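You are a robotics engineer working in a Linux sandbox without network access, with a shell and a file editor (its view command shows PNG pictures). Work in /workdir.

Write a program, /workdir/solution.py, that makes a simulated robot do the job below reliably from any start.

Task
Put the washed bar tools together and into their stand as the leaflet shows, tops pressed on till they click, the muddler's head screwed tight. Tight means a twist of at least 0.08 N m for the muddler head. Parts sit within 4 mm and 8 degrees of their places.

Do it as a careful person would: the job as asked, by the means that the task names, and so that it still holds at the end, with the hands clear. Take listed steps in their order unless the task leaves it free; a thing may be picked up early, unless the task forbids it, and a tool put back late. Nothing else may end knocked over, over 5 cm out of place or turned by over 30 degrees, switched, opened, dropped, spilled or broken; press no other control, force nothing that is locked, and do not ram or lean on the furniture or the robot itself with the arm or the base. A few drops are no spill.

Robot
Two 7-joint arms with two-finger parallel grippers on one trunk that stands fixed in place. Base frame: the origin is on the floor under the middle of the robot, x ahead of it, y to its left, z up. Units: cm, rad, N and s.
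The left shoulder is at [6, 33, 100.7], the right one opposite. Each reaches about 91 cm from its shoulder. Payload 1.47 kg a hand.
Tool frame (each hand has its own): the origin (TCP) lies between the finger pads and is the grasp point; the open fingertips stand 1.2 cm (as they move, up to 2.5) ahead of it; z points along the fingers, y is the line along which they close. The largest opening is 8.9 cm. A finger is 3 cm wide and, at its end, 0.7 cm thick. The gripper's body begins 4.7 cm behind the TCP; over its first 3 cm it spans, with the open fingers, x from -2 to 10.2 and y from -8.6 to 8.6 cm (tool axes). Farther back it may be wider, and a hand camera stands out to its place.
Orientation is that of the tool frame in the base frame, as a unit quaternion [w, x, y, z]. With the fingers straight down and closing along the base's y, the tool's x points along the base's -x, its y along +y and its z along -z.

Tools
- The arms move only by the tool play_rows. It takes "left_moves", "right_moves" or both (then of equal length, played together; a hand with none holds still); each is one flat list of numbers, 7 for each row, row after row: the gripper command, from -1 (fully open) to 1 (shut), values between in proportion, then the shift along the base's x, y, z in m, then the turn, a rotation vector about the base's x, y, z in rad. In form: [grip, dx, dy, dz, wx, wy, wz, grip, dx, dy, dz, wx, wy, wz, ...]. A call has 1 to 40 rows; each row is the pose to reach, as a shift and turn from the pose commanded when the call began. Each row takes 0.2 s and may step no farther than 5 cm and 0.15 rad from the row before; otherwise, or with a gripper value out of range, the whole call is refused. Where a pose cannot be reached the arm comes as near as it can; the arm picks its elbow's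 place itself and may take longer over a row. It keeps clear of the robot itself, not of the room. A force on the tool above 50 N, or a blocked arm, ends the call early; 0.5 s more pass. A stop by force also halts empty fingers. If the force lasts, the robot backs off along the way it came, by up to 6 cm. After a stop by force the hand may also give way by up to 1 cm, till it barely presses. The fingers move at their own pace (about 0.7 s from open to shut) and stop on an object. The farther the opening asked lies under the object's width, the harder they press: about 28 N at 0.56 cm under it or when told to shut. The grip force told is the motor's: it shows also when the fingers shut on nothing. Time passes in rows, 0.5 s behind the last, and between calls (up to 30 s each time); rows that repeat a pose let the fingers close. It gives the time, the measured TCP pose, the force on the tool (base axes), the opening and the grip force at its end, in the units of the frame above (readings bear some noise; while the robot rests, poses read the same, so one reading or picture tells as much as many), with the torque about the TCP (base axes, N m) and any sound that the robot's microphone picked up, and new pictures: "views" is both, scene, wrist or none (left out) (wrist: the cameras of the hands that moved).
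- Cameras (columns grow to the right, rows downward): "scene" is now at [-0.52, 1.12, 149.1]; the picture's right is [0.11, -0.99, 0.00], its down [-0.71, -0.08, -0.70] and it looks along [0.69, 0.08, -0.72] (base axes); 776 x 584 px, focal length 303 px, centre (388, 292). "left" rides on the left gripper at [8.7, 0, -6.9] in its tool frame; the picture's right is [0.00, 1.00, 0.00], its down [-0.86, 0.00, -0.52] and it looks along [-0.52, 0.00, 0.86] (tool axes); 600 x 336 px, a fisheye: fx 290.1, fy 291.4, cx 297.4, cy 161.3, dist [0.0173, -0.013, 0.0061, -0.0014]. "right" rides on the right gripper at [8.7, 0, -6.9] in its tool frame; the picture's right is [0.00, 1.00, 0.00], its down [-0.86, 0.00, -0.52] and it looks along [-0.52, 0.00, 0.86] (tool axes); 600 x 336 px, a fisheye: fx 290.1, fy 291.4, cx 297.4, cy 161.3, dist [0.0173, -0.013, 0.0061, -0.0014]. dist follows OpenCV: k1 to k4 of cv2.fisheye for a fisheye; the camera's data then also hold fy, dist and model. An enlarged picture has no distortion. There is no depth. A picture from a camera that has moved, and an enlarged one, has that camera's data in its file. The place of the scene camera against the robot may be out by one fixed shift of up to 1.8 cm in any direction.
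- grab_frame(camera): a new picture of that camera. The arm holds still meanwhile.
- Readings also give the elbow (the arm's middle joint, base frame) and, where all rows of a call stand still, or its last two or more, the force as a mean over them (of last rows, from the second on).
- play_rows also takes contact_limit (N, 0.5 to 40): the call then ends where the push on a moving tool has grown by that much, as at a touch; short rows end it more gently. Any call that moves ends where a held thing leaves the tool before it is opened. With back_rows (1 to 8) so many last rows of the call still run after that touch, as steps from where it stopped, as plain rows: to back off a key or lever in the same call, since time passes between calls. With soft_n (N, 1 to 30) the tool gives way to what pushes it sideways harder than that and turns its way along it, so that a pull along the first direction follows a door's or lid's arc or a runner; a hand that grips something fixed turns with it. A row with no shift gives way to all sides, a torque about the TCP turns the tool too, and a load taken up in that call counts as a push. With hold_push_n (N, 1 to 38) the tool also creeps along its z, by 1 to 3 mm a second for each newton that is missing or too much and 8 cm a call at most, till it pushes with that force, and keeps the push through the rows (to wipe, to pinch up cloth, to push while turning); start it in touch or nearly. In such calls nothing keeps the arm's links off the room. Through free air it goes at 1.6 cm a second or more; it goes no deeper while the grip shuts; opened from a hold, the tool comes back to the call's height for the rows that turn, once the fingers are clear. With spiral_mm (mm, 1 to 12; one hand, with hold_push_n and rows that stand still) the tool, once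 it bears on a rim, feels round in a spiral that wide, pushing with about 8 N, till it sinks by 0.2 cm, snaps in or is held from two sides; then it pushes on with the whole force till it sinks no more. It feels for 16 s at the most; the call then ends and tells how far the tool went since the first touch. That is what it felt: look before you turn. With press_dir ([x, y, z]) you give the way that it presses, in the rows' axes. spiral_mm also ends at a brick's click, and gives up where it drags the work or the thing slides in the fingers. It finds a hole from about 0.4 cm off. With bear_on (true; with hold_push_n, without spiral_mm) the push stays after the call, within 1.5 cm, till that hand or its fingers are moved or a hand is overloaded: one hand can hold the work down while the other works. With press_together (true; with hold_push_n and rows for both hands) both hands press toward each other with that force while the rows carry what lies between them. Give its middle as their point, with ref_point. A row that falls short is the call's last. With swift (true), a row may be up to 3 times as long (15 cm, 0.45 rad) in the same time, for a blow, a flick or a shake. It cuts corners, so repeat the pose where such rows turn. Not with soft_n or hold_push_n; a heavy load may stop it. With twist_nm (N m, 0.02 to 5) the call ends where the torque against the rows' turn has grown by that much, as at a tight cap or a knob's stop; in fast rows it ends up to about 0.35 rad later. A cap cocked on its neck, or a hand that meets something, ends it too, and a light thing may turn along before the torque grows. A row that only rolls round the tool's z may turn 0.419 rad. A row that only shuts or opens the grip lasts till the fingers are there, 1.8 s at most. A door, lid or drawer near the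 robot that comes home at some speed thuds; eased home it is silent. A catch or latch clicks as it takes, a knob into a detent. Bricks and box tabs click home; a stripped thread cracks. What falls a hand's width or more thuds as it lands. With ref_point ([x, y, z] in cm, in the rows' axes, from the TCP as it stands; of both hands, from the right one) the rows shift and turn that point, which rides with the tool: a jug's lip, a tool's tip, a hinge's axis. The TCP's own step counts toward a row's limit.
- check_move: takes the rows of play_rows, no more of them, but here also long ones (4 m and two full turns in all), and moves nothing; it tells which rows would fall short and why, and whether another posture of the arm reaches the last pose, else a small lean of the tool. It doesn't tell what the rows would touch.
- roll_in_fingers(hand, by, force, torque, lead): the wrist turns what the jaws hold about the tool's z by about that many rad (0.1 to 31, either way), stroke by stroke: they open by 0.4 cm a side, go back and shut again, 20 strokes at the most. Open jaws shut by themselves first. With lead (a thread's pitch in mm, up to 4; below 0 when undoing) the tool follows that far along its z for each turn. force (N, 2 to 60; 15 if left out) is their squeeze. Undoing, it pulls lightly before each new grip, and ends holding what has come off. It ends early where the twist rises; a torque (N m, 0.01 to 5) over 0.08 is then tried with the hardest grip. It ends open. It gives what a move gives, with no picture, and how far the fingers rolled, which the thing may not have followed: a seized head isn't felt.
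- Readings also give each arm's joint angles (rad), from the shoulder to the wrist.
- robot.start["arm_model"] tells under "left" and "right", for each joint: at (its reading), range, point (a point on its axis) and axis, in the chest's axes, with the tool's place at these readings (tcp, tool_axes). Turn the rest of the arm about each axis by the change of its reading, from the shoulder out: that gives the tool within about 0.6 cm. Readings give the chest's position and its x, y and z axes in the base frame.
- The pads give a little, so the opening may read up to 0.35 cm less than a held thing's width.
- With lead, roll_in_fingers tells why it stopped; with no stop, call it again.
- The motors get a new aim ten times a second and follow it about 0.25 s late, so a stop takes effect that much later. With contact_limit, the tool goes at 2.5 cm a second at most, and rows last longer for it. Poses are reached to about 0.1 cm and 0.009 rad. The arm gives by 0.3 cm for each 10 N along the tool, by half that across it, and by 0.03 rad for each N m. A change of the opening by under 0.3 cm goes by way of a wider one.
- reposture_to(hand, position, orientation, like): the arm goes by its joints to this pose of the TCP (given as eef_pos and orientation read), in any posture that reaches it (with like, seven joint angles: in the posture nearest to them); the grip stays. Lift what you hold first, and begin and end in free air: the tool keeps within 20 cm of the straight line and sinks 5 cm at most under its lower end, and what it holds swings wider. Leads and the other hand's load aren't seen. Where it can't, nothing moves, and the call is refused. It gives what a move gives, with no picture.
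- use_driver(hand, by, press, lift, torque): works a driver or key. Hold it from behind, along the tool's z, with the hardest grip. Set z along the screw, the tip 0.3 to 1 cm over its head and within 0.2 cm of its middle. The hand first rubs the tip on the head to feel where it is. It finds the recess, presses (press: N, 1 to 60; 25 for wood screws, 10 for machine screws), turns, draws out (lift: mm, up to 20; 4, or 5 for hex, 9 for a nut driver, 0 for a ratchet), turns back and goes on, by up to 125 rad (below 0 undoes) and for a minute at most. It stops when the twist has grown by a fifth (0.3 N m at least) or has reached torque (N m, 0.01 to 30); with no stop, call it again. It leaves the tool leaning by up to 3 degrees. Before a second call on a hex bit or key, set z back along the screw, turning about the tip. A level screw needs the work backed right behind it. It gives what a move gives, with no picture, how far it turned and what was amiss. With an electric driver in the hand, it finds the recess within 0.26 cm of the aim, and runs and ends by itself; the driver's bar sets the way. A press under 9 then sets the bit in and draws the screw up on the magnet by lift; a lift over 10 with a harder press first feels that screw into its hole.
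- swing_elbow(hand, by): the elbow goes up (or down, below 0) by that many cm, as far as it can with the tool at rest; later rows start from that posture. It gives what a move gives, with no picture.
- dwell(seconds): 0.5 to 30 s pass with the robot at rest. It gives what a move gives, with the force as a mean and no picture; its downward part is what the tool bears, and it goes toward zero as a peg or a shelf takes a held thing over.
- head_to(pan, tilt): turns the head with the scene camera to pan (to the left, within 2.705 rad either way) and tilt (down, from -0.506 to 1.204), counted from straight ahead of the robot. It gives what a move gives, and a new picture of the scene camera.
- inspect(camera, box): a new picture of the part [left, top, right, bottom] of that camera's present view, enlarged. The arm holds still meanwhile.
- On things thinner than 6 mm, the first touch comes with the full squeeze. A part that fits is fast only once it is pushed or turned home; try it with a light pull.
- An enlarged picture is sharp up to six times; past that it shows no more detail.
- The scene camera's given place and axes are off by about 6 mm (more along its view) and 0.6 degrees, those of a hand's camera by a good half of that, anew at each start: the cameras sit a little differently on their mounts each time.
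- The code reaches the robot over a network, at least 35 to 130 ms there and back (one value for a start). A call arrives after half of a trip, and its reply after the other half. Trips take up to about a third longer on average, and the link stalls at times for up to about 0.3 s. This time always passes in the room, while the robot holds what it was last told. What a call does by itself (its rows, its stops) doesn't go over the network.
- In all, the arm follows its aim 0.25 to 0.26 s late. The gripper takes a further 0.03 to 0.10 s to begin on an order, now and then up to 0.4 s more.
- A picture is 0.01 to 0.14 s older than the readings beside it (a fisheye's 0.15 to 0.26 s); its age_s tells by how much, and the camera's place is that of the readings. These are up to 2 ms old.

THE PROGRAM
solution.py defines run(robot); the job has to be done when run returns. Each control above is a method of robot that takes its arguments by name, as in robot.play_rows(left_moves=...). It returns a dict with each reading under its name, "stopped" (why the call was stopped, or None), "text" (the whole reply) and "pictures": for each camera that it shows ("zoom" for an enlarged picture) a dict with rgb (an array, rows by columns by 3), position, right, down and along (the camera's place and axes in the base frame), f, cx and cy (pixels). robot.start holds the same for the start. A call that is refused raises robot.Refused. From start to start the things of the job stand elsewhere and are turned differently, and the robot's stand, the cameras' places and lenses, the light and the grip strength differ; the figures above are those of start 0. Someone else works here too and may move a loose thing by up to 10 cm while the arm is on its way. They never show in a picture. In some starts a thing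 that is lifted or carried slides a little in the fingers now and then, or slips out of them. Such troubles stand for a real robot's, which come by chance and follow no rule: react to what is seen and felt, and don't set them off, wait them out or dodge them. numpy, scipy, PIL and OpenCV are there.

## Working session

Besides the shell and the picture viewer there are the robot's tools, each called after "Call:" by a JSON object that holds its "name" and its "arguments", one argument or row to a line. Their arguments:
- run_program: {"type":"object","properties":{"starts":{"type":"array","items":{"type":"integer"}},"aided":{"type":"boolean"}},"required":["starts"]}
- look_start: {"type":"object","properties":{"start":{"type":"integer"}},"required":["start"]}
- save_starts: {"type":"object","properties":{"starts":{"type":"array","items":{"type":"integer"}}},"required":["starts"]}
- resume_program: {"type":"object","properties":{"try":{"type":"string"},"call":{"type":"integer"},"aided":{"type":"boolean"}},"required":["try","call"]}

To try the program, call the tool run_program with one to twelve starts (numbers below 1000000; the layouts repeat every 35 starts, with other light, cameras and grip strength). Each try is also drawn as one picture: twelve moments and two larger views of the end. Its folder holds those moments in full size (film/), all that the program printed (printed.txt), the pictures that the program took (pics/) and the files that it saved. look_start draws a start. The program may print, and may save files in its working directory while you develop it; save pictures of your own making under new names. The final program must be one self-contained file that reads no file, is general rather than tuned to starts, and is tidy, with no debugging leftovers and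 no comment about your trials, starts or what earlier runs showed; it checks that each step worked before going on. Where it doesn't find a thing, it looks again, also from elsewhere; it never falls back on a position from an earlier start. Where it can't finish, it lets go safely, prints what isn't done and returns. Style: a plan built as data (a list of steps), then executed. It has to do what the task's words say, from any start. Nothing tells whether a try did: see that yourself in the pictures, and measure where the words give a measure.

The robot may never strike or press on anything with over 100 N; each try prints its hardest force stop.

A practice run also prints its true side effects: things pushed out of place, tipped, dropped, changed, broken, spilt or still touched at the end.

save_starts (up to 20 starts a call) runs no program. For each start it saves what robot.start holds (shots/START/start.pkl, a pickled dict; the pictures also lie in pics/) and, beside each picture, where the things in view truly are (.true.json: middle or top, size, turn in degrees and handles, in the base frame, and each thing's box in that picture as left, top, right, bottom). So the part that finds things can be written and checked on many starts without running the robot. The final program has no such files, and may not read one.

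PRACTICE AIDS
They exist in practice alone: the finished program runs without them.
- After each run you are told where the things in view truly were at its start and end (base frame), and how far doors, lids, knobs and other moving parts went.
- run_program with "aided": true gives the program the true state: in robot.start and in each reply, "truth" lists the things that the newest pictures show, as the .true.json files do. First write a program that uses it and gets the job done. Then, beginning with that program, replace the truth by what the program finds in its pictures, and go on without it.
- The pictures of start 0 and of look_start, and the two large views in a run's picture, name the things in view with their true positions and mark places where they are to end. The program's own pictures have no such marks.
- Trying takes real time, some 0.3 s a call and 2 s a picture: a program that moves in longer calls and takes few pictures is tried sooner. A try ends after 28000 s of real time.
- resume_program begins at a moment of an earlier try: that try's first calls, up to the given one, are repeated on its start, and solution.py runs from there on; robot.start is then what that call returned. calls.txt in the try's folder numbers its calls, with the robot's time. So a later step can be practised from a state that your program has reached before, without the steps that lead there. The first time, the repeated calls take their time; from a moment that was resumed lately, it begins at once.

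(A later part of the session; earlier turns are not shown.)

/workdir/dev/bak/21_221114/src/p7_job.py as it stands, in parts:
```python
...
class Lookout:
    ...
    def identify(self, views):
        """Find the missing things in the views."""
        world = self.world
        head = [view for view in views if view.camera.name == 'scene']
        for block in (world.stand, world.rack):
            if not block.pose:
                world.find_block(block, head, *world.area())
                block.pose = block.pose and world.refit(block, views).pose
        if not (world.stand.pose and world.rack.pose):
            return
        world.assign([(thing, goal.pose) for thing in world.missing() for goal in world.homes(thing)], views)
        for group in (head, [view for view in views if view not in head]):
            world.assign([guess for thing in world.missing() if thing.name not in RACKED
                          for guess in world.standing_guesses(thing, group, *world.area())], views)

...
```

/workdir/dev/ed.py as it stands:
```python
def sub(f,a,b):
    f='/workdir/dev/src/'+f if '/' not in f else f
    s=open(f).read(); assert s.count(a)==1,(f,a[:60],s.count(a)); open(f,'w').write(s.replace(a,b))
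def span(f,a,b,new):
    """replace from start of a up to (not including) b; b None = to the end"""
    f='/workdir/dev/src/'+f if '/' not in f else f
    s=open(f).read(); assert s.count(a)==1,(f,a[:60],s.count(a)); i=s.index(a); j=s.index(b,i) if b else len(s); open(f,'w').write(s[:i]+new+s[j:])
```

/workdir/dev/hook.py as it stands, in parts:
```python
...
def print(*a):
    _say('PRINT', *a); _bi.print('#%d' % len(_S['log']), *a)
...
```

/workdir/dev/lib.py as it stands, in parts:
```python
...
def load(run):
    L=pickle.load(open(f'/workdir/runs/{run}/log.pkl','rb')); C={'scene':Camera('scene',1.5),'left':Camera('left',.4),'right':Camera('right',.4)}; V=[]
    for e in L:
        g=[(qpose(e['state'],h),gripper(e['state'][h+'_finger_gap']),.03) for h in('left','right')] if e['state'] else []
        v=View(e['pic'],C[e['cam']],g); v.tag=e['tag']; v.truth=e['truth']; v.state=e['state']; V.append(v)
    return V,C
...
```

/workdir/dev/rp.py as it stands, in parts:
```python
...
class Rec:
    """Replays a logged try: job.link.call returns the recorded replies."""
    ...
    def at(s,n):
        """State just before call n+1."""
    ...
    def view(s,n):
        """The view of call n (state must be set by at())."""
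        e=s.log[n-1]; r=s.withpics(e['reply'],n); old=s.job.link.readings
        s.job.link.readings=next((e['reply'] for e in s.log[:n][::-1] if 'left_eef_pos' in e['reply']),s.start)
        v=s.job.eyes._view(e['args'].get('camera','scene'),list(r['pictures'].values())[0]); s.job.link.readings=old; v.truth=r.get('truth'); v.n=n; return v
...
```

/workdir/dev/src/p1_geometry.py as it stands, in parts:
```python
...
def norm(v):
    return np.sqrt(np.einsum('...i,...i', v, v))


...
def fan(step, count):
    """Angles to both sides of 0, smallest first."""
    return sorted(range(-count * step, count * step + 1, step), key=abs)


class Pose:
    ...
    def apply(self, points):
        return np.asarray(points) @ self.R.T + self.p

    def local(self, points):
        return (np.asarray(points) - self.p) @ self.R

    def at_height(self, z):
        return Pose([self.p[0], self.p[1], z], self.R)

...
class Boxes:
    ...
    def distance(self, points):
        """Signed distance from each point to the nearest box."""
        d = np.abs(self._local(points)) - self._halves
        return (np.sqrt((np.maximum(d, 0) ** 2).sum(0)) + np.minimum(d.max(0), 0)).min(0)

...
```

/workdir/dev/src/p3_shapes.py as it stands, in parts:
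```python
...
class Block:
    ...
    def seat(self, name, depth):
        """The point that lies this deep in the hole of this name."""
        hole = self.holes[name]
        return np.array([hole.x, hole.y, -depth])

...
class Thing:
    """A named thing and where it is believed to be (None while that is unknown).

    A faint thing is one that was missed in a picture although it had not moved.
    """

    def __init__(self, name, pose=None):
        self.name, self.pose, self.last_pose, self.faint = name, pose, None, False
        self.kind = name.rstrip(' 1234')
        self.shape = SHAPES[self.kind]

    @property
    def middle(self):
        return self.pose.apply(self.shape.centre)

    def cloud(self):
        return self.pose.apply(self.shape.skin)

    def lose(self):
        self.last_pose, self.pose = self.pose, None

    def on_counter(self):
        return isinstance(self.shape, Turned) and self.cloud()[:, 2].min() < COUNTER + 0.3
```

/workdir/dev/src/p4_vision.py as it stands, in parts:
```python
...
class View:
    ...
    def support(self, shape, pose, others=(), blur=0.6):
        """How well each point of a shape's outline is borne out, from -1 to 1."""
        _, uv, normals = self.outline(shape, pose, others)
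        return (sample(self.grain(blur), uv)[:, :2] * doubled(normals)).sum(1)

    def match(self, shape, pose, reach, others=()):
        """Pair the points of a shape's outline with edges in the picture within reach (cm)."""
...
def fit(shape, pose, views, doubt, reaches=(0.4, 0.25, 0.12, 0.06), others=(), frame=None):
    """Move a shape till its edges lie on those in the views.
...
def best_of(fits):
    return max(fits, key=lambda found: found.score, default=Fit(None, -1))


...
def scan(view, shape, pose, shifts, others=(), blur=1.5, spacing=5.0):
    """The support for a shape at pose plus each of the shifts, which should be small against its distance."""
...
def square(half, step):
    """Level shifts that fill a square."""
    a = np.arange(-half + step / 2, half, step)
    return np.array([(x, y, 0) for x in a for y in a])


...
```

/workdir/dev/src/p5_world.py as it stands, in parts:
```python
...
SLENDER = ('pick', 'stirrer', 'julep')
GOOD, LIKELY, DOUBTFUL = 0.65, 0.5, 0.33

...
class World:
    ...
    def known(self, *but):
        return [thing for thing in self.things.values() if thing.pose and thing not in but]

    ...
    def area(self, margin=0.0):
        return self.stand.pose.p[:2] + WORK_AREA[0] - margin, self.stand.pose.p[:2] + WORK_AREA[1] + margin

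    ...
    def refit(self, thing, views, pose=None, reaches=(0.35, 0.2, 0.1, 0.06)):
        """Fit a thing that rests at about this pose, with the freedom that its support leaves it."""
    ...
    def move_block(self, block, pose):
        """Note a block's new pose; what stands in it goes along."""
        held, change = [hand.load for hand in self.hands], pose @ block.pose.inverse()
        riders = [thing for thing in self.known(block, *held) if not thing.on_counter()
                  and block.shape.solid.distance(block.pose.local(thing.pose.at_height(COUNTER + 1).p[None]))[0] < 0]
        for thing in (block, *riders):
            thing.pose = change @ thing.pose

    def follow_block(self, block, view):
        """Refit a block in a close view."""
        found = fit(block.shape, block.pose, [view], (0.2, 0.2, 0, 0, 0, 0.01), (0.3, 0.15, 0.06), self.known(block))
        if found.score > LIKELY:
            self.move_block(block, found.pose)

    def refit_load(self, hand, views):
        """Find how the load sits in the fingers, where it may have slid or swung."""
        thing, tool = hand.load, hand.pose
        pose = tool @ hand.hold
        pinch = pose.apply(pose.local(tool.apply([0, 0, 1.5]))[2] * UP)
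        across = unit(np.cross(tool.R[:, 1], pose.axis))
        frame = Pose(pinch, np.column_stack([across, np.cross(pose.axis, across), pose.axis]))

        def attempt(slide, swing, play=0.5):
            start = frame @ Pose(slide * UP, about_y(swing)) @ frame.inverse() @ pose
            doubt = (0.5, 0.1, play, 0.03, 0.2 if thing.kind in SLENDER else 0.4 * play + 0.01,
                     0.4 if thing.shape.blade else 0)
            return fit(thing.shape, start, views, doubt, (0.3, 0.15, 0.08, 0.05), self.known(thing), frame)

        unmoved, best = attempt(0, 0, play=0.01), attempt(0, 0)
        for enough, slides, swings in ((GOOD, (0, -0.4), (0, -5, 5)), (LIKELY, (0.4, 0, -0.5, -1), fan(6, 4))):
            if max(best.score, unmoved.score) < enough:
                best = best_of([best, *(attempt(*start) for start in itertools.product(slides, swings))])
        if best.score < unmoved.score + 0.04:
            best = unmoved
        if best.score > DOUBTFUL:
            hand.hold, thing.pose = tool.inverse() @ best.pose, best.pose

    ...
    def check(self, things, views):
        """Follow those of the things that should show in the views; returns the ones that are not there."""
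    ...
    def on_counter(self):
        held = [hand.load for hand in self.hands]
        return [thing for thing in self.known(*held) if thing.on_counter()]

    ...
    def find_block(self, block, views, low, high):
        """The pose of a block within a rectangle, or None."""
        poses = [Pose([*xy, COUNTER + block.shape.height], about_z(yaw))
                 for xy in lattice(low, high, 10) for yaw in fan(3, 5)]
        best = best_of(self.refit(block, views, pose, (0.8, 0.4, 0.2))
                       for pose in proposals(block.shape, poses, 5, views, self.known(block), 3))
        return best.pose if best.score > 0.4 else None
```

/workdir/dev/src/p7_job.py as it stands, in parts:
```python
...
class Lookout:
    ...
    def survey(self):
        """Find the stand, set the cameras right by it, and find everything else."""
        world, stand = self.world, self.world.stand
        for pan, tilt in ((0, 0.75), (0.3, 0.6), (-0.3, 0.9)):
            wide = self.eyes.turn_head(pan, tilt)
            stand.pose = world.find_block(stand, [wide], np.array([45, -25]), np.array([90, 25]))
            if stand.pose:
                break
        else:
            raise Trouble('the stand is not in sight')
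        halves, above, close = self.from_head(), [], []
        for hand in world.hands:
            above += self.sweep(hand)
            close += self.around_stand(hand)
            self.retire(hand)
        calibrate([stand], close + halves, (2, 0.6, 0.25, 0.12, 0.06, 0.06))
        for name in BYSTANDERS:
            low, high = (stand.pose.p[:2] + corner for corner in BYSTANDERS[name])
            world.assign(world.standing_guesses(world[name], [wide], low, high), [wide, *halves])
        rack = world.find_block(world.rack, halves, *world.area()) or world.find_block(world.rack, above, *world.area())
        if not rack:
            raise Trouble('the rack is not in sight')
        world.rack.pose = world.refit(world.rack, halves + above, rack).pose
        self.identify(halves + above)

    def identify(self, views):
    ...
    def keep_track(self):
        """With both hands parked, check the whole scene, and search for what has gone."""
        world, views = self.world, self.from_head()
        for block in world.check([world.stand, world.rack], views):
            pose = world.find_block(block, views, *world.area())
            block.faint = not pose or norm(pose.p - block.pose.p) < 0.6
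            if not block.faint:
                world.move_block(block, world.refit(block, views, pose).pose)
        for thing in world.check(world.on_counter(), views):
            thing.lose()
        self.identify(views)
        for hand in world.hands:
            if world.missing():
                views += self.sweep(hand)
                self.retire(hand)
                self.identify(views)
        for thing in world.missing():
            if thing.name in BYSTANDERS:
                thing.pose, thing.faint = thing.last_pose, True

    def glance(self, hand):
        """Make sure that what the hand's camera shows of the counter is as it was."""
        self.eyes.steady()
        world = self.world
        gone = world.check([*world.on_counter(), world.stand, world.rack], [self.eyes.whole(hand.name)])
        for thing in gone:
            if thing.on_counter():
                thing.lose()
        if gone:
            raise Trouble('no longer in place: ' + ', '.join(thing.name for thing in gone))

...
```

```bash
cd /workdir/dev; cat hook.py rp.py var.py inst.py; cat cam.py lib.py | head -150
```

```text
# ---- development hook: logging only ----
import pickle as _pk, time as _tm, traceback as _tb, builtins as _bi
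_S = dict(job=None, log=[], t0=_tm.time(), out=open('trace.txt', 'w'))
def _say(*a):
    job = _S['job']
    _bi.print('#%d t%.0f' % (len(_S['log']), job.link.readings.get('t', 0) if job else 0), *a, file=_S['out'], flush=True)
def print(*a):
    _say('PRINT', *a); _bi.print('#%d' % len(_S['log']), *a)
def _P(p): return None if p is None else (p.p.copy(), p.R.copy())
def _f(p): return 'None' if p is None else '[%.2f %.2f %.2f] tilt %.1f yaw %.0f' % (*p.p, p.tilt, p.yaw)
def _snap():
    j = _S['job']
    return dict(things={n: _P(t.pose) for n, t in j.world.things.items()}, mounts={n: _P(c.mount) for n, c in j.eyes.cameras.items()},
                hands={h.name: (h.load and h.load.name, _P(h.hold), _P(h.aim)) for h in j.hands}, fast=[t.name for t in j.fastened])
_call = Link.call
def _call2(self, name, **k):
    snap = _snap()
    try: r = _call(self, name, **k)
    except Trouble as e:
        _say('REFUSED', name, e); raise
    rec = {a: b for a, b in r.items() if a != 'pictures'}
    rec['pictures'] = {c: {a: b for a, b in p.items() if a != 'rgb'} for c, p in (r.get('pictures') or {}).items()}
    _S['log'].append(dict(name=name, args=k, reply=rec, snap=snap))
    heard = [l for l in r['text'].splitlines() if l.startswith('heard')]
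    if heard or r.get('stopped') or 'hold_push_n' in k or 'twist_nm' in k:
        h = 'left' if 'left_moves' in k or k.get('hand') == 'left' else 'right'
        _say('  ', name, h, {a: b for a, b in k.items() if 'moves' not in a and a != 'press_dir'}, heard, (r.get('stopped') or '')[:90], r.get(h + '_eef_pos'), 'F', r.get(h + '_wrist_force'), 'T', r.get(h + '_torque'), 'g', r.get(h + '_finger_gap'))
    return r
Link.call = _call2
def _wrap(cls, name, show):
    old = getattr(cls, name)
    def new(*a, **k):
        t = _tm.time(); r = old(*a, **k)
        try:
            s = show(r, *a, **k)
            if s: _say(name, s, '(%.0fs)' % (_tm.time() - t))
        except Exception: _say(_tb.format_exc())
        return r
    setattr(cls, name, new)
def _truth(thing):
    if not thing.pose: return ''
    T = [t for e in _S['log'][-2:][::-1] for t in e['reply'].get('truth') or []]
    T = [t for t in T if thing.kind.split()[-1] in t['name']]
    t = min(T, key=lambda t: norm(np.array(t['centre']) - thing.middle), default=None)
    return '' if not t else 'TRUE d%s yaw %s %s' % (np.round(thing.middle - t['centre'], 2), t['yaw'] + 90, {a: b for a, b in t.items() if 'tilt' in a or 'lean' in a})
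def _way(w): return '%s p%.0f h%.0f r%.1f o%.1f' % (w.hand.name, 180 - w.tool.tilt, bearing(w.tool.axis), w.room, w.opening)
_fit = fit
def fit(*a, **k):
    r = _fit(*a, **k); _S['best'] = max(_S.get('best', -1), r.score); _S['n'] = _S.get('n', 0) + 1; _S['last'] = r.score; return r
_rl = World.refit_load
def _rl2(self, hand, views):
    old = hand.pose @ hand.hold; _S['best'] = -1; _S['n'] = 0
    try: _rl(self, hand, views)
    finally:
        new = hand.pose @ hand.hold
        _say('in hand', hand.load.name, _f(new), 'moved', np.round(new.p - old.p, 2), 'score %.2f n%d' % (_S['best'], _S['n']), _truth(hand.load))
World.refit_load = _rl2
_wrap(Planner, 'transfer', lambda r, s, thing, *a: thing.name + ' ' + (_way(r.pick) + ' -> ' + _way(r.place) if r else 'NONE'))
_wrap(Planner, 'screwing', lambda r, *a: ' | '.join(_way(w) + ' arc %d' % w.arc for w in r) if r else 'NONE')
_rf = World.refit
def _rf2(*a, **k):
    r = _rf(*a, **k); _S['last'] = r.score; return r
World.refit = _rf2
_wrap(Lookout, 'confirm', lambda r, s, hand, thing: '%s %s score %.2f %s stand %s' % (thing.name, _f(thing.pose), _S['last'], _truth(thing), np.round(s.world.stand.pose.p[:2], 2)))
_id = Lookout.identify
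def _id2(s, views):
    m = s.world.missing(); t = _tm.time(); _id(s, views)
    if m: _say('identify', [(x.name, _f(x.pose), x.faint) for x in m] if len(m) < 6 else [x.name for x in s.world.missing()], '(%.0fs)' % (_tm.time() - t))
Lookout.identify = _id2
_wrap(Job, 'twist', lambda r, s, head: '%.3f screwed %d' % (r, s.screwed))
_wrap(Lookout, 'last_look', lambda r, s: 'missing %s' % [t.name for t in s.world.missing()])
_wrap(Lookout, 'survey', lambda r, s: '\n' + '\n'.join('      %s %s' % (n, _f(t.pose)) for n, t in s.world.things.items()))
_wrap(Job, 'lower', lambda r, s, hand, goal: '%s %s short %.2f off %s' % (hand.load.name, r, s.short_of(hand, goal), np.round(((hand.pose @ hand.hold).p - goal.pose.p)[:2], 2)))
_wrap(Job, 'close_on', lambda r, s, hand, thing, width: '%s gap %.2f of %.2f F%s' % (thing.name, hand.gap, width, hand.reading('wrist_force')))
_init = Job.__init__
def _init2(self, robot):
    _init(self, robot); _S['job'] = self
Job.__init__ = _init2
_att = attempt
def attempt(job, step):
    _say('=====', step.action.__name__, step.part); _att(job, step); _dump(job.link.robot)
def _dump(robot):
    st = {a: b for a, b in robot.start.items() if a != 'pictures'}
    st['pictures'] = {c: {a: b for a, b in p.items() if a != 'rgb'} for c, p in robot.start['pictures'].items()}
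    _pk.dump(dict(start=st, log=_S['log'], end=_snap()), open('log.pkl', 'wb'))
_run = run
def run(robot):
    try: _run(robot)
    except Exception:
        _say(_tb.format_exc()); _bi.print(_tb.format_exc()[-400:])
    finally:
        import resource; _dump(robot); _say('real time %.0f s cpu %.0f s mem %.0f MB' % (_tm.time() - _S['t0'], _tm.process_time(), resource.getrusage(0).ru_maxrss / 1e3))
from lib import *
import os
class Rec:
    """Replays a logged try: job.link.call returns the recorded replies."""
    class Refused(Exception): pass
    def __init__(s,run):
        s.dir=f'/workdir/runs/{run}'; d=pickle.load(open(s.dir+'/log.pkl','rb')); s.log=d['log']; s.end=d['end']; s.file=dict(zip([0]+s.pics(),sorted({int(f.split('_')[0]) for f in os.listdir(s.dir+'/pics')}))); s.start=s.withpics(d['start'],0); s.n=0
        s.job=Job(s); s.w=s.job.world
        n=[i for i,e in enumerate(s.log) if e['name']=='head_to'][0]+1; s.at(n-1); s.job.eyes.turn_head(0,0)
    def withpics(s,r,n):
        r=dict(r); r['pictures']={c:dict(p,rgb=cv2.imread(f'{s.dir}/pics/{s.file[n]:03d}_{c}.png')[...,::-1].copy()) for c,p in r['pictures'].items()}; return r
    def __getattr__(s,name):
        def f(**k):
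            e=s.log[s.n]; s.n+=1; assert e['name']==name,(s.n,e['name'],name); return s.withpics(e['reply'],s.n)
        return f
    def at(s,n):
        """State just before call n+1."""
        s.n=n; j=s.job; sn=s.log[n]['snap'] if n<len(s.log) else s.end; P=lambda p:p and Pose(*p)
        for k,p in sn['things'].items(): j.world[k].pose=P(p)
        for k,p in sn['mounts'].items(): j.eyes.cameras[k].mount=P(p)
        for h in j.hands:
            l,ho,aim=sn['hands'][h.name]; h.load=l and j.world[l]; h.hold=P(ho); h.aim=P(aim)
        j.link.readings=next((e['reply'] for e in s.log[:n][::-1] if 'left_eef_pos' in e['reply']),s.start)
        return j
    def view(s,n):
        """The view of call n (state must be set by at())."""
        e=s.log[n-1]; r=s.withpics(e['reply'],n); old=s.job.link.readings
        s.job.link.readings=next((e['reply'] for e in s.log[:n][::-1] if 'left_eef_pos' in e['reply']),s.start)
        v=s.job.eyes._view(e['args'].get('camera','scene'),list(r['pictures'].values())[0]); s.job.link.readings=old; v.truth=r.get('truth'); v.n=n; return v
    def pics(s): return [i+1 for i,e in enumerate(s.log) if e['reply']['pictures']]
def sup(v,t,others,n=300,pad=1.25,pose=None):
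    pose=pose or t.pose; uv=v.project(pose.apply(t.shape.skin)); uv=np.clip(uv,-20,v.size+20); c=(uv.min(0)+uv.max(0))/2; h=(uv.max(0)-uv.min(0)).max()/2*pad+3; sc=n/2/h
    M=np.array([[sc,0,n/2-sc*c[0]],[0,sc,n/2-sc*c[1]]]); im=cv2.warpAffine(gam(np.clip(v.rgb,0,255),.7),M,(n,n),flags=cv2.INTER_CUBIC)
    o=[x for x in others if x is not t]; s=v.support(t.shape,pose,o)
    for u,a in zip(v.outline(t.shape,pose,o)[1]*sc+M[:,2],s): cv2.circle(im,(int(u[0]*16),int(u[1]*16)),12,(0,255,0) if a>.4 else (255,0,255),-1,cv2.LINE_AA,4)
    cv=v.colour_votes(t.shape,pose,o)
    cv2.putText(im,'%s #%s e%.2f n%d c%d/%d'%(t.name,getattr(v,'n',''),s.mean() if len(s) else 0,len(s),cv.sum(),cv.size),(2,12),0,.42,(255,255,0)); return im


import os
def _variant():
    for i in range(99):
        try: os.makedirs(f'/tmp/var/{i}'); return i
        except FileExistsError: pass
_GROUPS = [('body','top','cap'), ('stirrer 2','julep','stirrer 1'), ('reamer','handle','head'), ('bottle','pourer'), ('large thimble','pick 1','pick 2')]
_run3 = run
def run(robot):
    g = _GROUPS[_variant() % len(_GROUPS)]; PLAN[:] = [s for s in PLAN if s.part in g]; print(g); _run3(robot)
from rp import *
import re
def instances(runs,kinds=None,recal=True):
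    """(kind, mode, Rec, state n, views, pose, others)"""
    for run in runs:
        R=None; 
        for l in open(f'../runs/{run}/trace.txt'):
            m=re.match(r'#(\d+) t\d+ (confirm|in hand) (.*?) \[',l)
            if not m: continue
            n,mode,name=int(m[1]),m[2],m[3]
            if kinds and name.rstrip(' 1234') not in kinds: continue
            R=R or Rec(run); j=R.at(n); V=[R.view(n-1),R.view(n)]; t=R.w[name]
            oth=[Thing(o.name,o.pose) for o in R.w.known(t)]
            blk=R.w.stand if t.pose.p[2]>80.7 and t.pose.p[1]>R.w.stand.pose.p[1]-15 else R.w.rack if t.pose.p[2]>80.3 else None
            if blk: register(V[1],blk,R.w.known(blk))
            pose=t.pose
            if mode=='in hand':
                h=[h for h in j.hands if h.load is t][0]; pose=h.pose@Pose(*R.log[n-1]['snap']['hands'][h.name][1])
            yield dict(run=run,n=n,name=name,kind=t.kind,mode=mode,views=V,pose=pose,others=oth)
import numpy as np, cv2, pickle
def proj(pic,P):
    P=np.asarray(P,float); d=P-pic['position']
    x,y,z=d@pic['right'],d@pic['down'],d@pic['along']
    if pic.get('model')=='fisheye':
        r=np.hypot(x,y)+1e-12; t=np.arctan2(r,z); k=pic['dist']
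        td=t*(1+k[0]*t**2+k[1]*t**4+k[2]*t**6+k[3]*t**8)
        return np.stack([pic['cx']+pic['f']*td*x/r,pic['cy']+pic['fy']*td*y/r],-1)
    return np.stack([pic['cx']+pic['f']*x/z,pic['cy']+pic['f']*y/z],-1)
def rectify(pic,o,u,v,ur,vr,s):
    U,V=np.meshgrid(np.arange(ur[0],ur[1],1/s),np.arange(vr[1],vr[0],-1/s))
    P=o+U[...,None]*u+V[...,None]*v
    m=proj(pic,P).astype(np.float32)
    return cv2.remap(pic['rgb'],m[...,0],m[...,1],cv2.INTER_CUBIC)
def grid(im,ur,vr,s,step=1,lab=2):
    im=im.copy(); ov=im.copy()
    for a in np.arange(np.ceil(ur[0]),ur[1],step):
        x=int(round((a-ur[0])*s)); cv2.line(ov,(x,0),(x,im.shape[0]),(0,255,255) if a else (255,0,0),1)
    for a in np.arange(np.ceil(vr[0]),vr[1],step):
        y=int(round((vr[1]-a)*s)); cv2.line(ov,(0,y),(im.shape[1],y),(0,255,255) if a else (255,0,0),1)
    im=cv2.addWeighted(im,.7,ov,.3,0)
    for a in np.arange(np.ceil(ur[0]),ur[1],step):
        if a%lab==0: cv2.putText(im,'%g'%a,(int(round((a-ur[0])*s))+1,10),0,.35,(255,255,0))
    for a in np.arange(np.ceil(vr[0]),vr[1],step):
        if a%lab==0: cv2.putText(im,'%g'%a,(1,int(round((vr[1]-a)*s))-1),0,.35,(255,255,0))
    return im
def gam(im,g=.6): return (255*(im/255.)**g).astype(np.uint8)
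def tile(ims,n):
    h=max(i.shape[0] for i in ims); w=max(i.shape[1] for i in ims)
    out=np.zeros((h*((len(ims)+n-1)//n),w*n,3),np.uint8)
    for k,i in enumerate(ims): out[k//n*h:k//n*h+i.shape[0],k%n*w:k%n*w+i.shape[1]]=i
    return out
def save(im,f='/tmp/a.png'): cv2.imwrite(f,np.ascontiguousarray(im[...,::-1]))
import glob,pickle,sys,time
for f in sorted(glob.glob('/workdir/dev/src/p*.py')): exec(compile(open(f).read(),f,'exec'))
from cam import tile,save,gam,grid
np.set_printoptions(linewidth=200,suppress=True,precision=3)
TN={'brass shaker body':'body','bitters bottle':'bottle','wooden muddler handle':'handle','large thimble measure':'large thimble','small thimble measure':'small thimble','brass stirrer':'stirrer','cocktail pick':'pick','julep strainer':'julep','lemon reamer':'reamer','brass strainer top':'top','brass shaker cap':'cap','muddler head':'head'}
def qpose(st,h):
    w,x,y,z=st[h+'_orientation']; return Pose(st[h+'_eef_pos'],Rotation.from_quat([x,y,z,w]).as_matrix())
def load(run):
    L=pickle.load(open(f'/workdir/runs/{run}/log.pkl','rb')); C={'scene':Camera('scene',1.5),'left':Camera('left',.4),'right':Camera('right',.4)}; V=[]
    for e in L:
        g=[(qpose(e['state'],h),gripper(e['state'][h+'_finger_gap']),.03) for h in('left','right')] if e['state'] else []
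        v=View(e['pic'],C[e['cam']],g); v.tag=e['tag']; v.truth=e['truth']; v.state=e['state']; V.append(v)
    return V,C
def truths(s):
    from g4 import truth
    out=[]
    for t in truth(s):
        k=TN[t['name']]; out.append(Thing(k,Pose([*t['centre'][:2],t['foot_top_z'][0]],about_z(t['yaw']+90 if k in('stirrer','julep') else 0))))
    return out
def draw(v,things,others=(),sc=1,col=(0,255,0),g=.7):
    im=gam(np.clip(v.rgb,0,255),g)
    if sc!=1: im=cv2.resize(im,None,fx=sc,fy=sc,interpolation=cv2.INTER_CUBIC)
    for t in things:
        _,uv,_=v.outline(t.shape,t.pose,[o for o in others if o is not t])
        for u in (uv+.5)*sc-.5: im[int(round(u[1])),int(round(u[0]))]=col
    return im
def crop(v,t,others=(),n=300,pad=1.25):
    uv=v.project(t.cloud()); c=(uv.min(0)+uv.max(0))/2; h=(uv.max(0)-uv.min(0)).max()/2*pad+3; sc=n/2/h
    M=np.array([[sc,0,n/2-sc*c[0]],[0,sc,n/2-sc*c[1]]]); im=cv2.warpAffine(gam(np.clip(v.rgb,0,255),.7),M,(n,n),flags=cv2.INTER_CUBIC)
    for u in v.outline(t.shape,t.pose,[o for o in others if o is not t])[1]*sc+M[:,2]: cv2.circle(im,(int(u[0]*16),int(u[1]*16)),10,(0,255,0),-1,cv2.LINE_AA,4)
    return im
S0={0:(71.4,6.8),1:(60.2,5.6),2:(66,6),3:(61.6,-1.8),4:(72,-4),5:(71.2,6.2),6:(66.2,2.8),7:(70.2,-9.2),8:(61.8,3.4),9:(66.4,7.8)}
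def loadcal(s):
    out=pickle.load(open('/workdir/dev/cal011.pkl','rb')); V,C=load(f'011_start{s}')
    for k in C: C[k].mount=Pose(*out[s][2][k])
    return V,C,Thing('stand',Pose(*out[s][:2]))
def rect(v,frame,xr,yr,sc,g=.7):
    Y,X=np.meshgrid(np.arange(yr[1],yr[0],-1/sc),np.arange(xr[1],xr[0],-1/sc)); uv=v.project(frame.apply(np.stack([X,Y,0*X],-1))).astype(np.float32)
    return gam(np.clip(cv2.remap(v.rgb,uv,None,cv2.INTER_CUBIC),0,255),g)
def scene(s):
    V,C,st=loadcal(s); T=truths(s); j=[t for t in T if t.kind=='julep'][0]; W=[v for v in V if v.tag in('over','half','cal')]
    rk=Thing('rack'); rk.pose=fit(rk.shape,Pose([*j.pose.p[:2],83.8],j.pose.R),W,(1,1,0,0,0,.1),others=T).pose
    T.append(Thing('pourer',rk.pose@Pose(rk.shape.seat('pourer',1.6))))
    return V,C,st,rk,T,W
```

```bash
cd /workdir; ls runs/013_start1; cat runs/013_start1/printed.txt | head -30; ls runs/013_start1/film; df -h . | tail -1; du -sh runs
```

```text
calls.txt
film
film.png
log.pkl
pics
printed.txt
solution.py
trace.txt
#65 body: the body left the fingers
#97 body: the body is not in sight
#127 body: the body is not in sight
#157 body: the body is not in sight
#187 body: the body is not in sight
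#217 top: the body is not in its place
#247 top: the body is not in its place
#277 top: the body is not in its place
#307 top: the body is not in its place
#337 top: the body is not in its place
#367 cap: the top is not in its place
#397 cap: the top is not in its place
#427 cap: the top is not in its place
#457 cap: the top is not in its place
#487 cap: the top is not in its place
#1533 body: the body is not in sight
#1563 body: the body is not in sight
#1593 body: the body is not in sight
#1623 body: the body is not in sight
#1653 body: the body is not in sight
#1683 top: the body is not in its place
#1713 top: the body is not in its place
#1743 top: the body is not in its place
#1773 top: the body is not in its place
#1803 top: the body is not in its place
#1833 cap: the top is not in its place
#1863 cap: the top is not in its place
#1893 cap: the top is not in its place
#1923 cap: the top is not in its place
#1953 cap: the top is not in its place
00_0s.png
01_44s.png
02_168s.png
03_264s.png
04_508s.png
05_786s.png
06_1097s.png
07_1354s.png
08_1857s.png
09_2284s.png
10_2958s.png
11_3141s.png
/dev/vda        252G  3.0G   79G   4% /
1.5G	runs
```

View /workdir/start0/pics/000_scene.png

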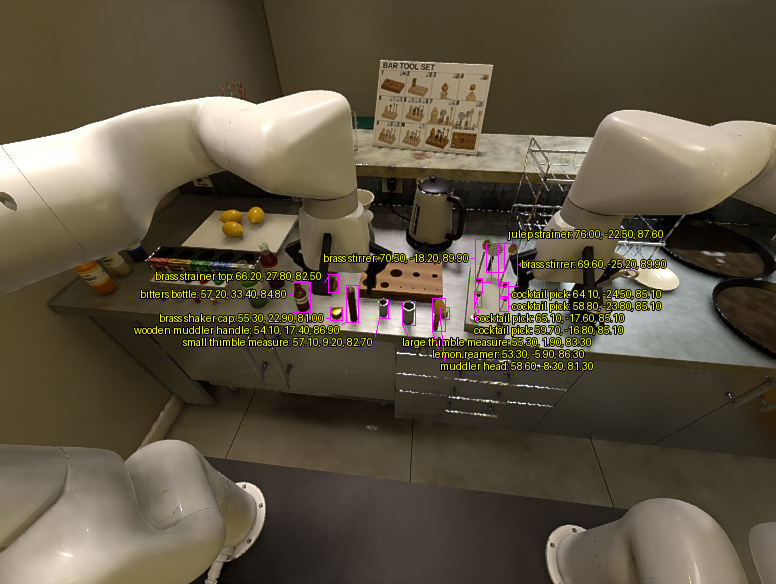

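```bash
cd /workdir/dev; cat > /tmp/e.py <<'EOF'
from ed import *
# 1. anchors
sub('p3_shapes.py','''    A faint thing is one that was missed in a picture although it had not moved.
    """

    def __init__(self, name, pose=None):
        self.name, self.pose, self.last_pose, self.faint = name, pose, None, False
''','''    A faint thing is one that was missed in a picture although it had not moved. A block's pose follows the
    close views of the hand that works at it; its anchor is where the head sees it.
    """

    def __init__(self, name, pose=None):
        self.name, self.pose, self.last_pose, self.anchor = name, pose, None, None
        self.faint, self.searches = False, 0
''')
sub('p3_shapes.py','self.last_pose, self.pose = self.pose, None','self.last_pose, self.pose, self.searches = self.pose, None, 0')
span('p5_world.py','    def follow_block(','    def refit_load(','''    def follow_block(self, block, view):
        """Refit a block in a close view."""
        others, shifts = self.known(block), square(0.6, 0.05)
        scores = scan(view, block.shape, block.anchor, shifts, others, spacing=6) - 0.1 * norm(shifts) ** 2
        found = fit(block.shape, block.anchor + shifts[scores.argmax()], [view], (0.2, 0.2, 0, 0, 0, 0), (0.1, 0.06),
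                    others)
        self.move_block(block, found.pose if found.score > LIKELY else block.anchor)

    def track_block(self, block, views):
        """Follow a block in the head's views, even if it has been moved far."""
        self.move_block(block, block.anchor)
        found = self.refit(block, views)
        pose = found.pose if found.score > LIKELY else self.find_block(block, views, *self.area())
        if pose and norm(pose.apply(block.shape.skin) - block.cloud()).max() > 0.3:
            block.anchor, block.faint = pose, False
            self.move_block(block, pose)

''')
sub('p7_job.py','''        world.rack.pose = world.refit(world.rack, halves + above, rack).pose
''','''        world.rack.pose = world.refit(world.rack, halves + above, rack).pose
        stand.anchor, world.rack.anchor = stand.pose, world.rack.pose
''')
span('p7_job.py','        for block in world.check([world.stand, world.rack], views):','        for thing in world.check(world.on_counter(), views):','''        for block in (world.stand, world.rack):
            world.track_block(block, views)
''')
sub('p7_job.py','''            if thing.on_counter():
                thing.lose()
        if gone:''','''            if thing.anchor:
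                thing.faint = True
            else:
                thing.lose()
        if gone:''')
# 3. slides
span('p5_world.py','        unmoved, best = attempt(0, 0, play=0.01)','        if best.score < unmoved.score + 0.04','''        unmoved, best = attempt(0, 0, play=0.01), attempt(0, 0)
        if unmoved.score < SURE:
            best = best_of(attempt(*start) for start in itertools.product((0.4, 0, -0.4, -0.8, -1.2, -1.7), fan(5, 1)))
        if best.score < LIKELY:
            best = best_of([best, *(attempt(*start) for start in itertools.product((0, -0.6, -1.2), fan(6, 4)[3:]))])
''')
sub('p5_world.py','GOOD, LIKELY, DOUBTFUL = 0.65, 0.5, 0.33','SURE, GOOD, LIKELY, DOUBTFUL = 0.72, 0.65, 0.5, 0.33')
EOF
python3 /tmp/e.py 2>&1 || PYTHONPATH=. python3 /tmp/e.py; grep -n "pick 4" ../runs/013_start9/trace.txt | head -30; grep -n "PRINT" ../runs/013_start*/trace.txt | grep -v start1/ | head -40
```

```text
Traceback (most recent call last):
  File "/tmp/e.py", line 1, in <module>
    from ed import *
ModuleNotFoundError: No module named 'ed'
21:      pick 4 [60.17 -19.49 80.60] tilt 1.2 yaw 2
216:#740 t1191 ===== put pick 4
217:#740 t1191 transfer pick 4 right p41 h12 r1.6 o3.0 -> right p40 h86 r1.3 o3.0 (1s)
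218:#747 t1204 confirm pick 4 [60.19 -19.49 80.60] tilt 1.2 yaw 2 score 0.94 TRUE d[ 0.03 -0.06 -0.  ] yaw 2.0 {'tilt': 2} stand [66.27  6.84] (3s)
219:#753 t1211 close_on pick 4 gap 1.16 of 1.18 F[0.1 0.3 0.2] (2s)
220:#759 t1221 in hand pick 4 [59.85 -6.41 85.07] tilt 0.5 yaw 78 moved [-0.03 -0.1   0.  ] score 0.71 n2 TRUE d[-0.03  0.02  0.07] yaw 75.0 {'tilt': 1}
222:#763 t1227 lower pick 4 False short 3.28 off [ 0.06 -0.  ] (3s)
223:#768 t1231 in hand pick 4 [59.56 -6.65 85.04] tilt 0.5 yaw 78 moved [-0.   -0.03  0.  ] score 0.75 n2 TRUE d[-0.01 -0.02  0.14] yaw 75.0 {'tilt': 1}
225:#773 t1237 lower pick 4 False short 3.29 off [ 0.06 -0.11] (3s)
226:#778 t1241 in hand pick 4 [59.64 -6.54 85.01] tilt 0.3 yaw 78 moved [-0.01  0.06  0.  ] score 0.75 n2 TRUE d[0.02 0.04 0.11] yaw 75.0 {'tilt': 1}
228:#784 t1248 lower pick 4 False short 3.31 off [0.1  0.02] (3s)
229:#789 t1252 in hand pick 4 [59.63 -6.62 84.99] tilt 0.4 yaw 78 moved [ 0.02 -0.04  0.  ] score 0.74 n2 TRUE d[-0.04 -0.02  0.09] yaw 75.0 {'tilt': 1}
231:#794 t1258 lower pick 4 False short 3.30 off [-0.17 -0.07] (3s)
232:#799 t1262 in hand pick 4 [59.66 -6.62 85.01] tilt 0.3 yaw 78 moved [-0.02  0.02  0.  ] score 0.77 n2 TRUE d[-0.04 -0.04  0.11] yaw 75.0 {'tilt': 1}
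234:#804 t1267 lower pick 4 False short 3.30 off [0.08 0.07] (3s)
235:#809 t1271 in hand pick 4 [59.67 -6.55 85.02] tilt 0.2 yaw 78 moved [-0.02  0.    0.  ] score 0.75 n2 TRUE d[-0.03  0.03  0.12] yaw 75.0 {'tilt': 1}
237:#816 t1278 lower pick 4 False short 3.30 off [ 0.06 -0.14] (2s)
238:#821 t1282 in hand pick 4 [59.74 -6.67 85.10] tilt 0.5 yaw 78 moved [ 0.01 -0.05  0.  ] score 0.73 n2 TRUE d[ 0.02 -0.03  0.1 ] yaw 75.0 {'tilt': 0}
240:#824 t1286 lower pick 4 False short 3.30 off [0.17 0.16] (3s)
241:#829 t1290 in hand pick 4 [59.68 -6.54 84.93] tilt 0.2 yaw 78 moved [0.01 0.03 0.  ] score 0.75 n2 TRUE d[-0.03 -0.05  0.13] yaw 75.0 {'tilt': 1}
243:#832 t1294 lower pick 4 False short 3.29 off [-0.12 -0.14] (4s)
244:#837 t1298 in hand pick 4 [59.73 -6.59 84.94] tilt 0.3 yaw 78 moved [0.01 0.02 0.  ] score 0.75 n2 TRUE d[0.01 0.02 0.14] yaw 75.0 {'tilt': 0}
246:#842 t1304 lower pick 4 False short 3.28 off [ 0.14 -0.18] (3s)
247:#847 t1308 in hand pick 4 [59.63 -6.62 84.99] tilt 0.3 yaw 78 moved [0.   0.03 0.  ] score 0.82 n2 TRUE d[-0.06  0.05  0.09] yaw 75.0 {'tilt': 1}
249:#851 t1313 lower pick 4 False short 3.28 off [-0.15  0.14] (4s)
250:#852 t1315 PRINT pick 4: the pick 4 does not go in
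251:#857 t1320 in hand pick 4 [60.17 -19.54 84.76] tilt 0.3 yaw 78 moved [-0.   -0.07 -0.  ] score 0.83 n2 TRUE d[ 0.06 -0.02  0.16] yaw 75.0 {'tilt': 0}
253:#864 t1331 lower pick 4 True short 0.16 off [ 0.01 -0.05] (16s)
254:#868 t1334 confirm pick 4 [60.23 -19.48 80.60] tilt 1.9 yaw 78 score 0.96 TRUE d[-0.02  0.06 -0.  ] yaw 75.0 {'tilt': 2} stand [66.5   7.04] (4s)
255:#872 t1340 ===== put pick 4
../runs/013_start0/trace.txt:197:#673 t1060 PRINT pick 3: the pick 3 is not where it was
../runs/013_start0/trace.txt:208:#718 t1135 PRINT all done
../runs/013_start13/trace.txt:30:#59 t105 PRINT body: the body is not where it was
../runs/013_start13/trace.txt:210:#742 t1177 PRINT all done
../runs/013_start15/trace.txt:210:#733 t1151 PRINT all done
../runs/013_start2/trace.txt:47:#117 t192 PRINT cap: no longer in place: red syrup
../runs/013_start2/trace.txt:203:#717 t1118 PRINT all done
../runs/013_start4/trace.txt:227:#757 t1178 PRINT all done
../runs/013_start5/trace.txt:153:#535 t748 PRINT head: the large thimble does not go in
../runs/013_start5/trace.txt:222:#749 t1074 PRINT large thimble: the large thimble is not where it was
../runs/013_start5/trace.txt:273:#953 t1404 PRINT all done
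../runs/013_start9/trace.txt:30:#55 t99 PRINT body: no longer in place: red syrup
../runs/013_start9/trace.txt:118:#394 t628 PRINT head: no longer in place: small thimble
../runs/013_start9/trace.txt:122:#406 t650 PRINT head: the head is not where it was
../runs/013_start9/trace.txt:250:#852 t1315 PRINT pick 4: the pick 4 does not go in
../runs/013_start9/trace.txt:289:#991 t1469 PRINT pick 4: the pick 4 does not go in
../runs/013_start9/trace.txt:297:#1017 t1502 PRINT pick 4: no longer in place: stand
../runs/013_start9/trace.txt:300:#1025 t1514 PRINT pick 4: no longer in place: stand
../runs/013_start9/trace.txt:303:#1033 t1527 PRINT pick 4: no longer in place: stand
../runs/013_start9/trace.txt:309:#1079 t1602 PRINT top: the top is not in sight
../runs/013_start9/trace.txt:314:#1109 t1658 PRINT top: the top is not in sight
../runs/013_start9/trace.txt:319:#1139 t1717 PRINT top: the top is not in sight
../runs/013_start9/trace.txt:324:#1169 t1775 PRINT top: the top is not in sight
../runs/013_start9/trace.txt:329:#1199 t1833 PRINT top: the top is not in sight
../runs/013_start9/trace.txt:334:#1229 t1891 PRINT cap: the top is not in its place
../runs/013_start9/trace.txt:339:#1259 t1948 PRINT cap: the top is not in its place
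../runs/013_start9/trace.txt:344:#1289 t2007 PRINT cap: the top is not in its place
../runs/013_start9/trace.txt:349:#1319 t2067 PRINT cap: the top is not in its place
../runs/013_start9/trace.txt:354:#1349 t2126 PRINT cap: the top is not in its place
../runs/013_start9/trace.txt:359:#1379 t2185 PRINT reamer: the reamer is not in sight
../runs/013_start9/trace.txt:364:#1409 t2247 PRINT reamer: the reamer is not in sight
../runs/013_start9/trace.txt:369:#1439 t2306 PRINT reamer: the reamer is not in sight
../runs/013_start9/trace.txt:374:#1469 t2363 PRINT reamer: the reamer is not in sight
../runs/013_start9/trace.txt:379:#1499 t2420 PRINT reamer: the reamer is not in sight
../runs/013_start9/trace.txt:387:#1529 t2479 PRINT large thimble: no grip on the large thimble keeps clear of the other things
../runs/013_start9/trace.txt:395:#1559 t2538 PRINT large thimble: no grip on the large thimble keeps clear of the other things
../runs/013_start9/trace.txt:403:#1589 t2598 PRINT large thimble: no grip on the large thimble keeps clear of the other things
../runs/013_start9/trace.txt:411:#1619 t2659 PRINT large thimble: no grip on the large thimble keeps clear of the other things
../runs/013_start9/trace.txt:419:#1649 t2722 PRINT large thimble: no grip on the large thimble keeps clear of the other things
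../runs/013_start9/trace.txt:425:#1683 t2806 PRINT pick 4: no longer in place: stand
```

```bash
cd /workdir/dev; export PYTHONPATH=/workdir/dev OMP_NUM_THREADS=1; cat > u1.py <<'EOF'
from rp import *
import re,sys
for run in sys.argv[1:]:
    R=Rec(run); first=None; out=[]
    for l in open(f'../runs/{run}/trace.txt'):
        m=re.match(r'#(\d+) t\d+ (survey|in hand|confirm) ?(.*?)( \[|$)',l)
        if not m: continue
        n=int(m[1])
        if m[2]=='survey':
            R.at(n); A={b:R.w[b].pose for b in('stand','rack')}; continue
        if n>1000: break
        k=n if R.log[n-1]['args'].get('camera')!='scene' else n-1
        R.at(n); t=R.w[m[3]]
        if not t.pose: continue
        b=min((R.w.stand,R.w.rack),key=lambda b:b.shape.solid.distance(b.pose.local(t.pose.p[None]))[0])
        if b.shape.solid.distance(b.pose.local(t.pose.at_height(82).p[None]))[0]>1: continue
        old=b.pose.apply(b.shape.seat(t.name,0) if t.name in b.shape.holes else np.zeros(3))-A[b.name].apply(b.shape.seat(t.name,0) if t.name in b.shape.holes else np.zeros(3))
        R.at(k-1); v=R.view(k); b.anchor=A[b.name]; t0=time.time(); R.w.follow_block(b,v)
        new=b.pose.p-b.anchor.p
        s=v.support(b.shape,b.pose,R.w.known(b))
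        out.append((n,m[2],m[3],b.name,old[:2],new[:2],s.mean(),len(s),time.time()-t0))
    d=np.array([norm(o[4]-o[5]) for o in out]); print(run,len(out),'median diff %.3f'%np.median(d),'time %.2f'%np.mean([o[-1] for o in out]),'max new %.2f'%max(norm(o[5]) for o in out))
    for o,x in zip(out,d):
        if x>0.07 or norm(o[5])>0.2 or o[6]<0.55: print('   ',*o[:6],'%.2f n%d'%o[6:8])
EOF
(python3 u1.py 013_start9 013_start0 013_start2 013_start4 > /tmp/o1 2>&1 &  python3 u1.py 013_start5 013_start13 013_start15 > /tmp/o2 2>&1; wait); cat /tmp/o1 /tmp/o2
```

```text
Traceback (most recent call last):
  File "/workdir/dev/u1.py", line 1, in <module>
    from rp import *
  File "/workdir/dev/rp.py", line 1, in <module>
    from lib import *
  File "/workdir/dev/lib.py", line 2, in <module>
    for f in sorted(glob.glob('/workdir/dev/src/p*.py')): exec(compile(open(f).read(),f,'exec'))
                                                          ~~~~^^^^^^^^^^^^^^^^^^^^^^^^^^^^^^^^^^
  File "/workdir/dev/src/p1_geometry.py", line 10, in <module>
    import cv2
ModuleNotFoundError: No module named 'cv2'
Traceback (most recent call last):
  File "/workdir/dev/u1.py", line 1, in <module>
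    from rp import *
  File "/workdir/dev/rp.py", line 1, in <module>
    from lib import *
  File "/workdir/dev/lib.py", line 2, in <module>
    for f in sorted(glob.glob('/workdir/dev/src/p*.py')): exec(compile(open(f).read(),f,'exec'))
                                                          ~~~~^^^^^^^^^^^^^^^^^^^^^^^^^^^^^^^^^^
  File "/workdir/dev/src/p1_geometry.py", line 10, in <module>
    import cv2
ModuleNotFoundError: No module named 'cv2'
```

```bash
cd /workdir/dev; echo $PYTHONPATH; export OMP_NUM_THREADS=1; (python3 u1.py 013_start9 013_start0 013_start2 013_start4 > /tmp/o1 2>&1 &  python3 u1.py 013_start5 013_start13 013_start15 > /tmp/o2 2>&1; wait); cat /tmp/o1 /tmp/o2
```

```text
/workdir/dev/u1.py:21: RuntimeWarning: Mean of empty slice.
  out.append((n,m[2],m[3],b.name,old[:2],new[:2],s.mean(),len(s),time.time()-t0))
numpy/_core/_methods.py:144: RuntimeWarning: invalid value encountered in scalar divide
  ret = ret.dtype.type(ret / rcount)
013_start9 67 median diff 0.016 time 0.10 max new 0.18
    512 confirm head stand [-0.044 -0.037] [0.032 0.012] 0.83 n148
    714 confirm pick 3 rack [0.004 0.033] [-0.175  0.023] 0.91 n55
    736 confirm pick 3 stand [-0.09  -0.152] [-0.001  0.006] 0.08 n148
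    759 in hand pick 4 stand [-0.315 -0.603] [0.013 0.021] 0.03 n38
    768 in hand pick 4 stand [-0.315 -0.603] [0.007 0.007] -0.01 n45
    778 in hand pick 4 stand [-0.315 -0.603] [-0.009  0.016] -0.02 n48
    789 in hand pick 4 stand [-0.315 -0.603] [-0.003 -0.003] -0.02 n48
    799 in hand pick 4 stand [-0.315 -0.603] [-0.008  0.005] -0.01 n49
    809 in hand pick 4 stand [-0.315 -0.603] [-0.017 -0.005] -0.03 n51
    821 in hand pick 4 stand [-0.315 -0.603] [-0.002  0.004] -0.02 n50
    829 in hand pick 4 stand [-0.315 -0.603] [-0.006 -0.003] -0.02 n50
    837 in hand pick 4 stand [-0.315 -0.603] [-0.002  0.   ] -0.04 n50
    847 in hand pick 4 stand [-0.315 -0.603] [-0.012 -0.008] -0.02 n49
    868 confirm pick 4 rack [0.055 0.043] [-0.125  0.036] 0.98 n47
    890 in hand pick 4 stand [-0.315 -0.603] [0.017 0.057] 0.00 n44
    900 in hand pick 4 stand [-0.315 -0.603] [-0.002  0.004] 0.04 n37
    910 in hand pick 4 stand [-0.315 -0.603] [-0.003  0.04 ] -0.02 n36
    922 in hand pick 4 stand [-0.315 -0.603] [0.011 0.024] -0.05 n36
    930 in hand pick 4 stand [-0.315 -0.603] [-0.007  0.027] -0.01 n39
    942 in hand pick 4 stand [-0.315 -0.603] [0.016 0.039] -0.02 n53
    954 in hand pick 4 stand [-0.315 -0.603] [0.002 0.026] 0.00 n36
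    962 in hand pick 4 stand [-0.315 -0.603] [-0.003  0.026] 0.01 n39
    974 in hand pick 4 stand [-0.315 -0.603] [0.017 0.055] -0.00 n33
    986 in hand pick 4 stand [-0.315 -0.603] [0.003 0.024] 0.02 n39
013_start0 43 median diff 0.002 time 0.10 max new 0.09
    220 confirm stirrer 1 rack [ 0.029 -0.032] [ 0.031 -0.032] 0.54 n145
    702 confirm pick 4 stand [0.016 0.07 ] [-0.037 -0.056] 0.08 n129
013_start2 45 median diff 0.003 time 0.10 max new 0.14
    222 confirm stirrer 1 rack [-0.041 -0.014] [ 0.102 -0.021] 0.79 n141
    345 confirm bottle stand [0.049 0.058] [-0.1   0.09] 0.74 n28
    356 confirm pourer rack [-0.041 -0.034] [-0.034  0.081] 0.62 n95
    585 in hand pick 1 stand [-0.006  0.193] [-0.011  0.029] 0.88 n183
    590 in hand pick 1 stand [0.037 0.192] [0.009 0.038] 0.88 n189
    601 confirm pick 1 stand [0.    0.178] [0.002 0.021] 0.81 n232
    612 confirm pick 2 rack [-0.031  0.009] [0.075 0.004] 0.92 n131
    701 confirm pick 4 stand [-0.007 -0.069] [-0.024  0.055] 0.59 n96
013_start4 44 median diff 0.003 time 0.10 max new 0.24
    628 confirm pick 1 rack [-0.001 -0.081] [ 0.09  -0.083] 0.88 n90
    688 confirm pick 3 rack [ 0.028 -0.099] [-0.225 -0.095] 0.89 n65
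    741 confirm pick 4 stand [ 0.055 -0.203] [ 0.059 -0.172] 0.47 n117
013_start5 44 median diff 0.004 time 0.10 max new 0.15
    196 in hand julep stand [-0.024 -0.067] [-0.069 -0.004] 0.85 n94
    822 confirm pick 1 rack [-0.04   0.022] [0.054 0.02 ] 0.73 n73
    833 in hand pick 1 stand [0.016 0.181] [0.    0.039] 0.90 n155
    840 confirm pick 1 stand [-0.001  0.186] [0.    0.033] 0.84 n185
    915 confirm pick 4 rack [ 0.011 -0.006] [-0.075 -0.007] 0.98 n87
013_start13 44 median diff 0.003 time 0.10 max new 0.08
    379 confirm bottle stand [-0.043  0.054] [-0.03  -0.063] 0.80 n84
    607 confirm pick 1 rack [-0.072  0.013] [0.082 0.013] 0.77 n71
    639 confirm pick 2 rack [-0.104  0.014] [0.024 0.016] 0.93 n130
    670 confirm pick 3 rack [-0.084  0.02 ] [0.067 0.023] 0.69 n109
    726 confirm pick 4 stand [0.02  0.101] [-0.011  0.017] 0.20 n101
013_start15 44 median diff 0.002 time 0.11 max new 0.09
    597 confirm pick 1 rack [-0.042 -0.029] [ 0.038 -0.035] 0.53 n96
    717 confirm pick 4 stand [0.058 0.145] [0.019 0.054] 0.10 n138
```

```bash
cd /workdir/dev; python3 - <<'EOF'
import pickle,numpy as np
for run in ('013_start9','013_start0'):
    L=pickle.load(open(f'../runs/{run}/log.pkl','rb'))['log']
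    print(run,[(n,'%.0e'%np.abs(L[n]['snap']['things']['stand'][1].T@L[n]['snap']['things']['stand'][1]-np.eye(3)).max()) for n in range(60,min(len(L),800),40)])
EOF
```

```text
013_start9 [(60, '2e-16'), (100, '2e-15'), (140, '6e-15'), (180, '2e-14'), (220, '5e-13'), (260, '1e-11'), (300, '4e-10'), (340, '3e-09'), (380, '9e-08'), (420, '9e-08'), (460, '3e-07'), (500, '8e-07'), (540, '8e-07'), (580, '8e-07'), (620, '8e-06'), (660, '2e-04'), (700, '2e-03'), (740, '5e-02'), (780, '2e-01')]
013_start0 [(60, '1e-16'), (100, '1e-15'), (140, '4e-15'), (180, '4e-14'), (220, '3e-13'), (260, '3e-12'), (300, '8e-11'), (340, '2e-09'), (380, '7e-09'), (420, '2e-08'), (460, '6e-08'), (500, '6e-08'), (540, '2e-07'), (580, '5e-06'), (620, '4e-05'), (660, '4e-04'), (700, '1e-02')]
```

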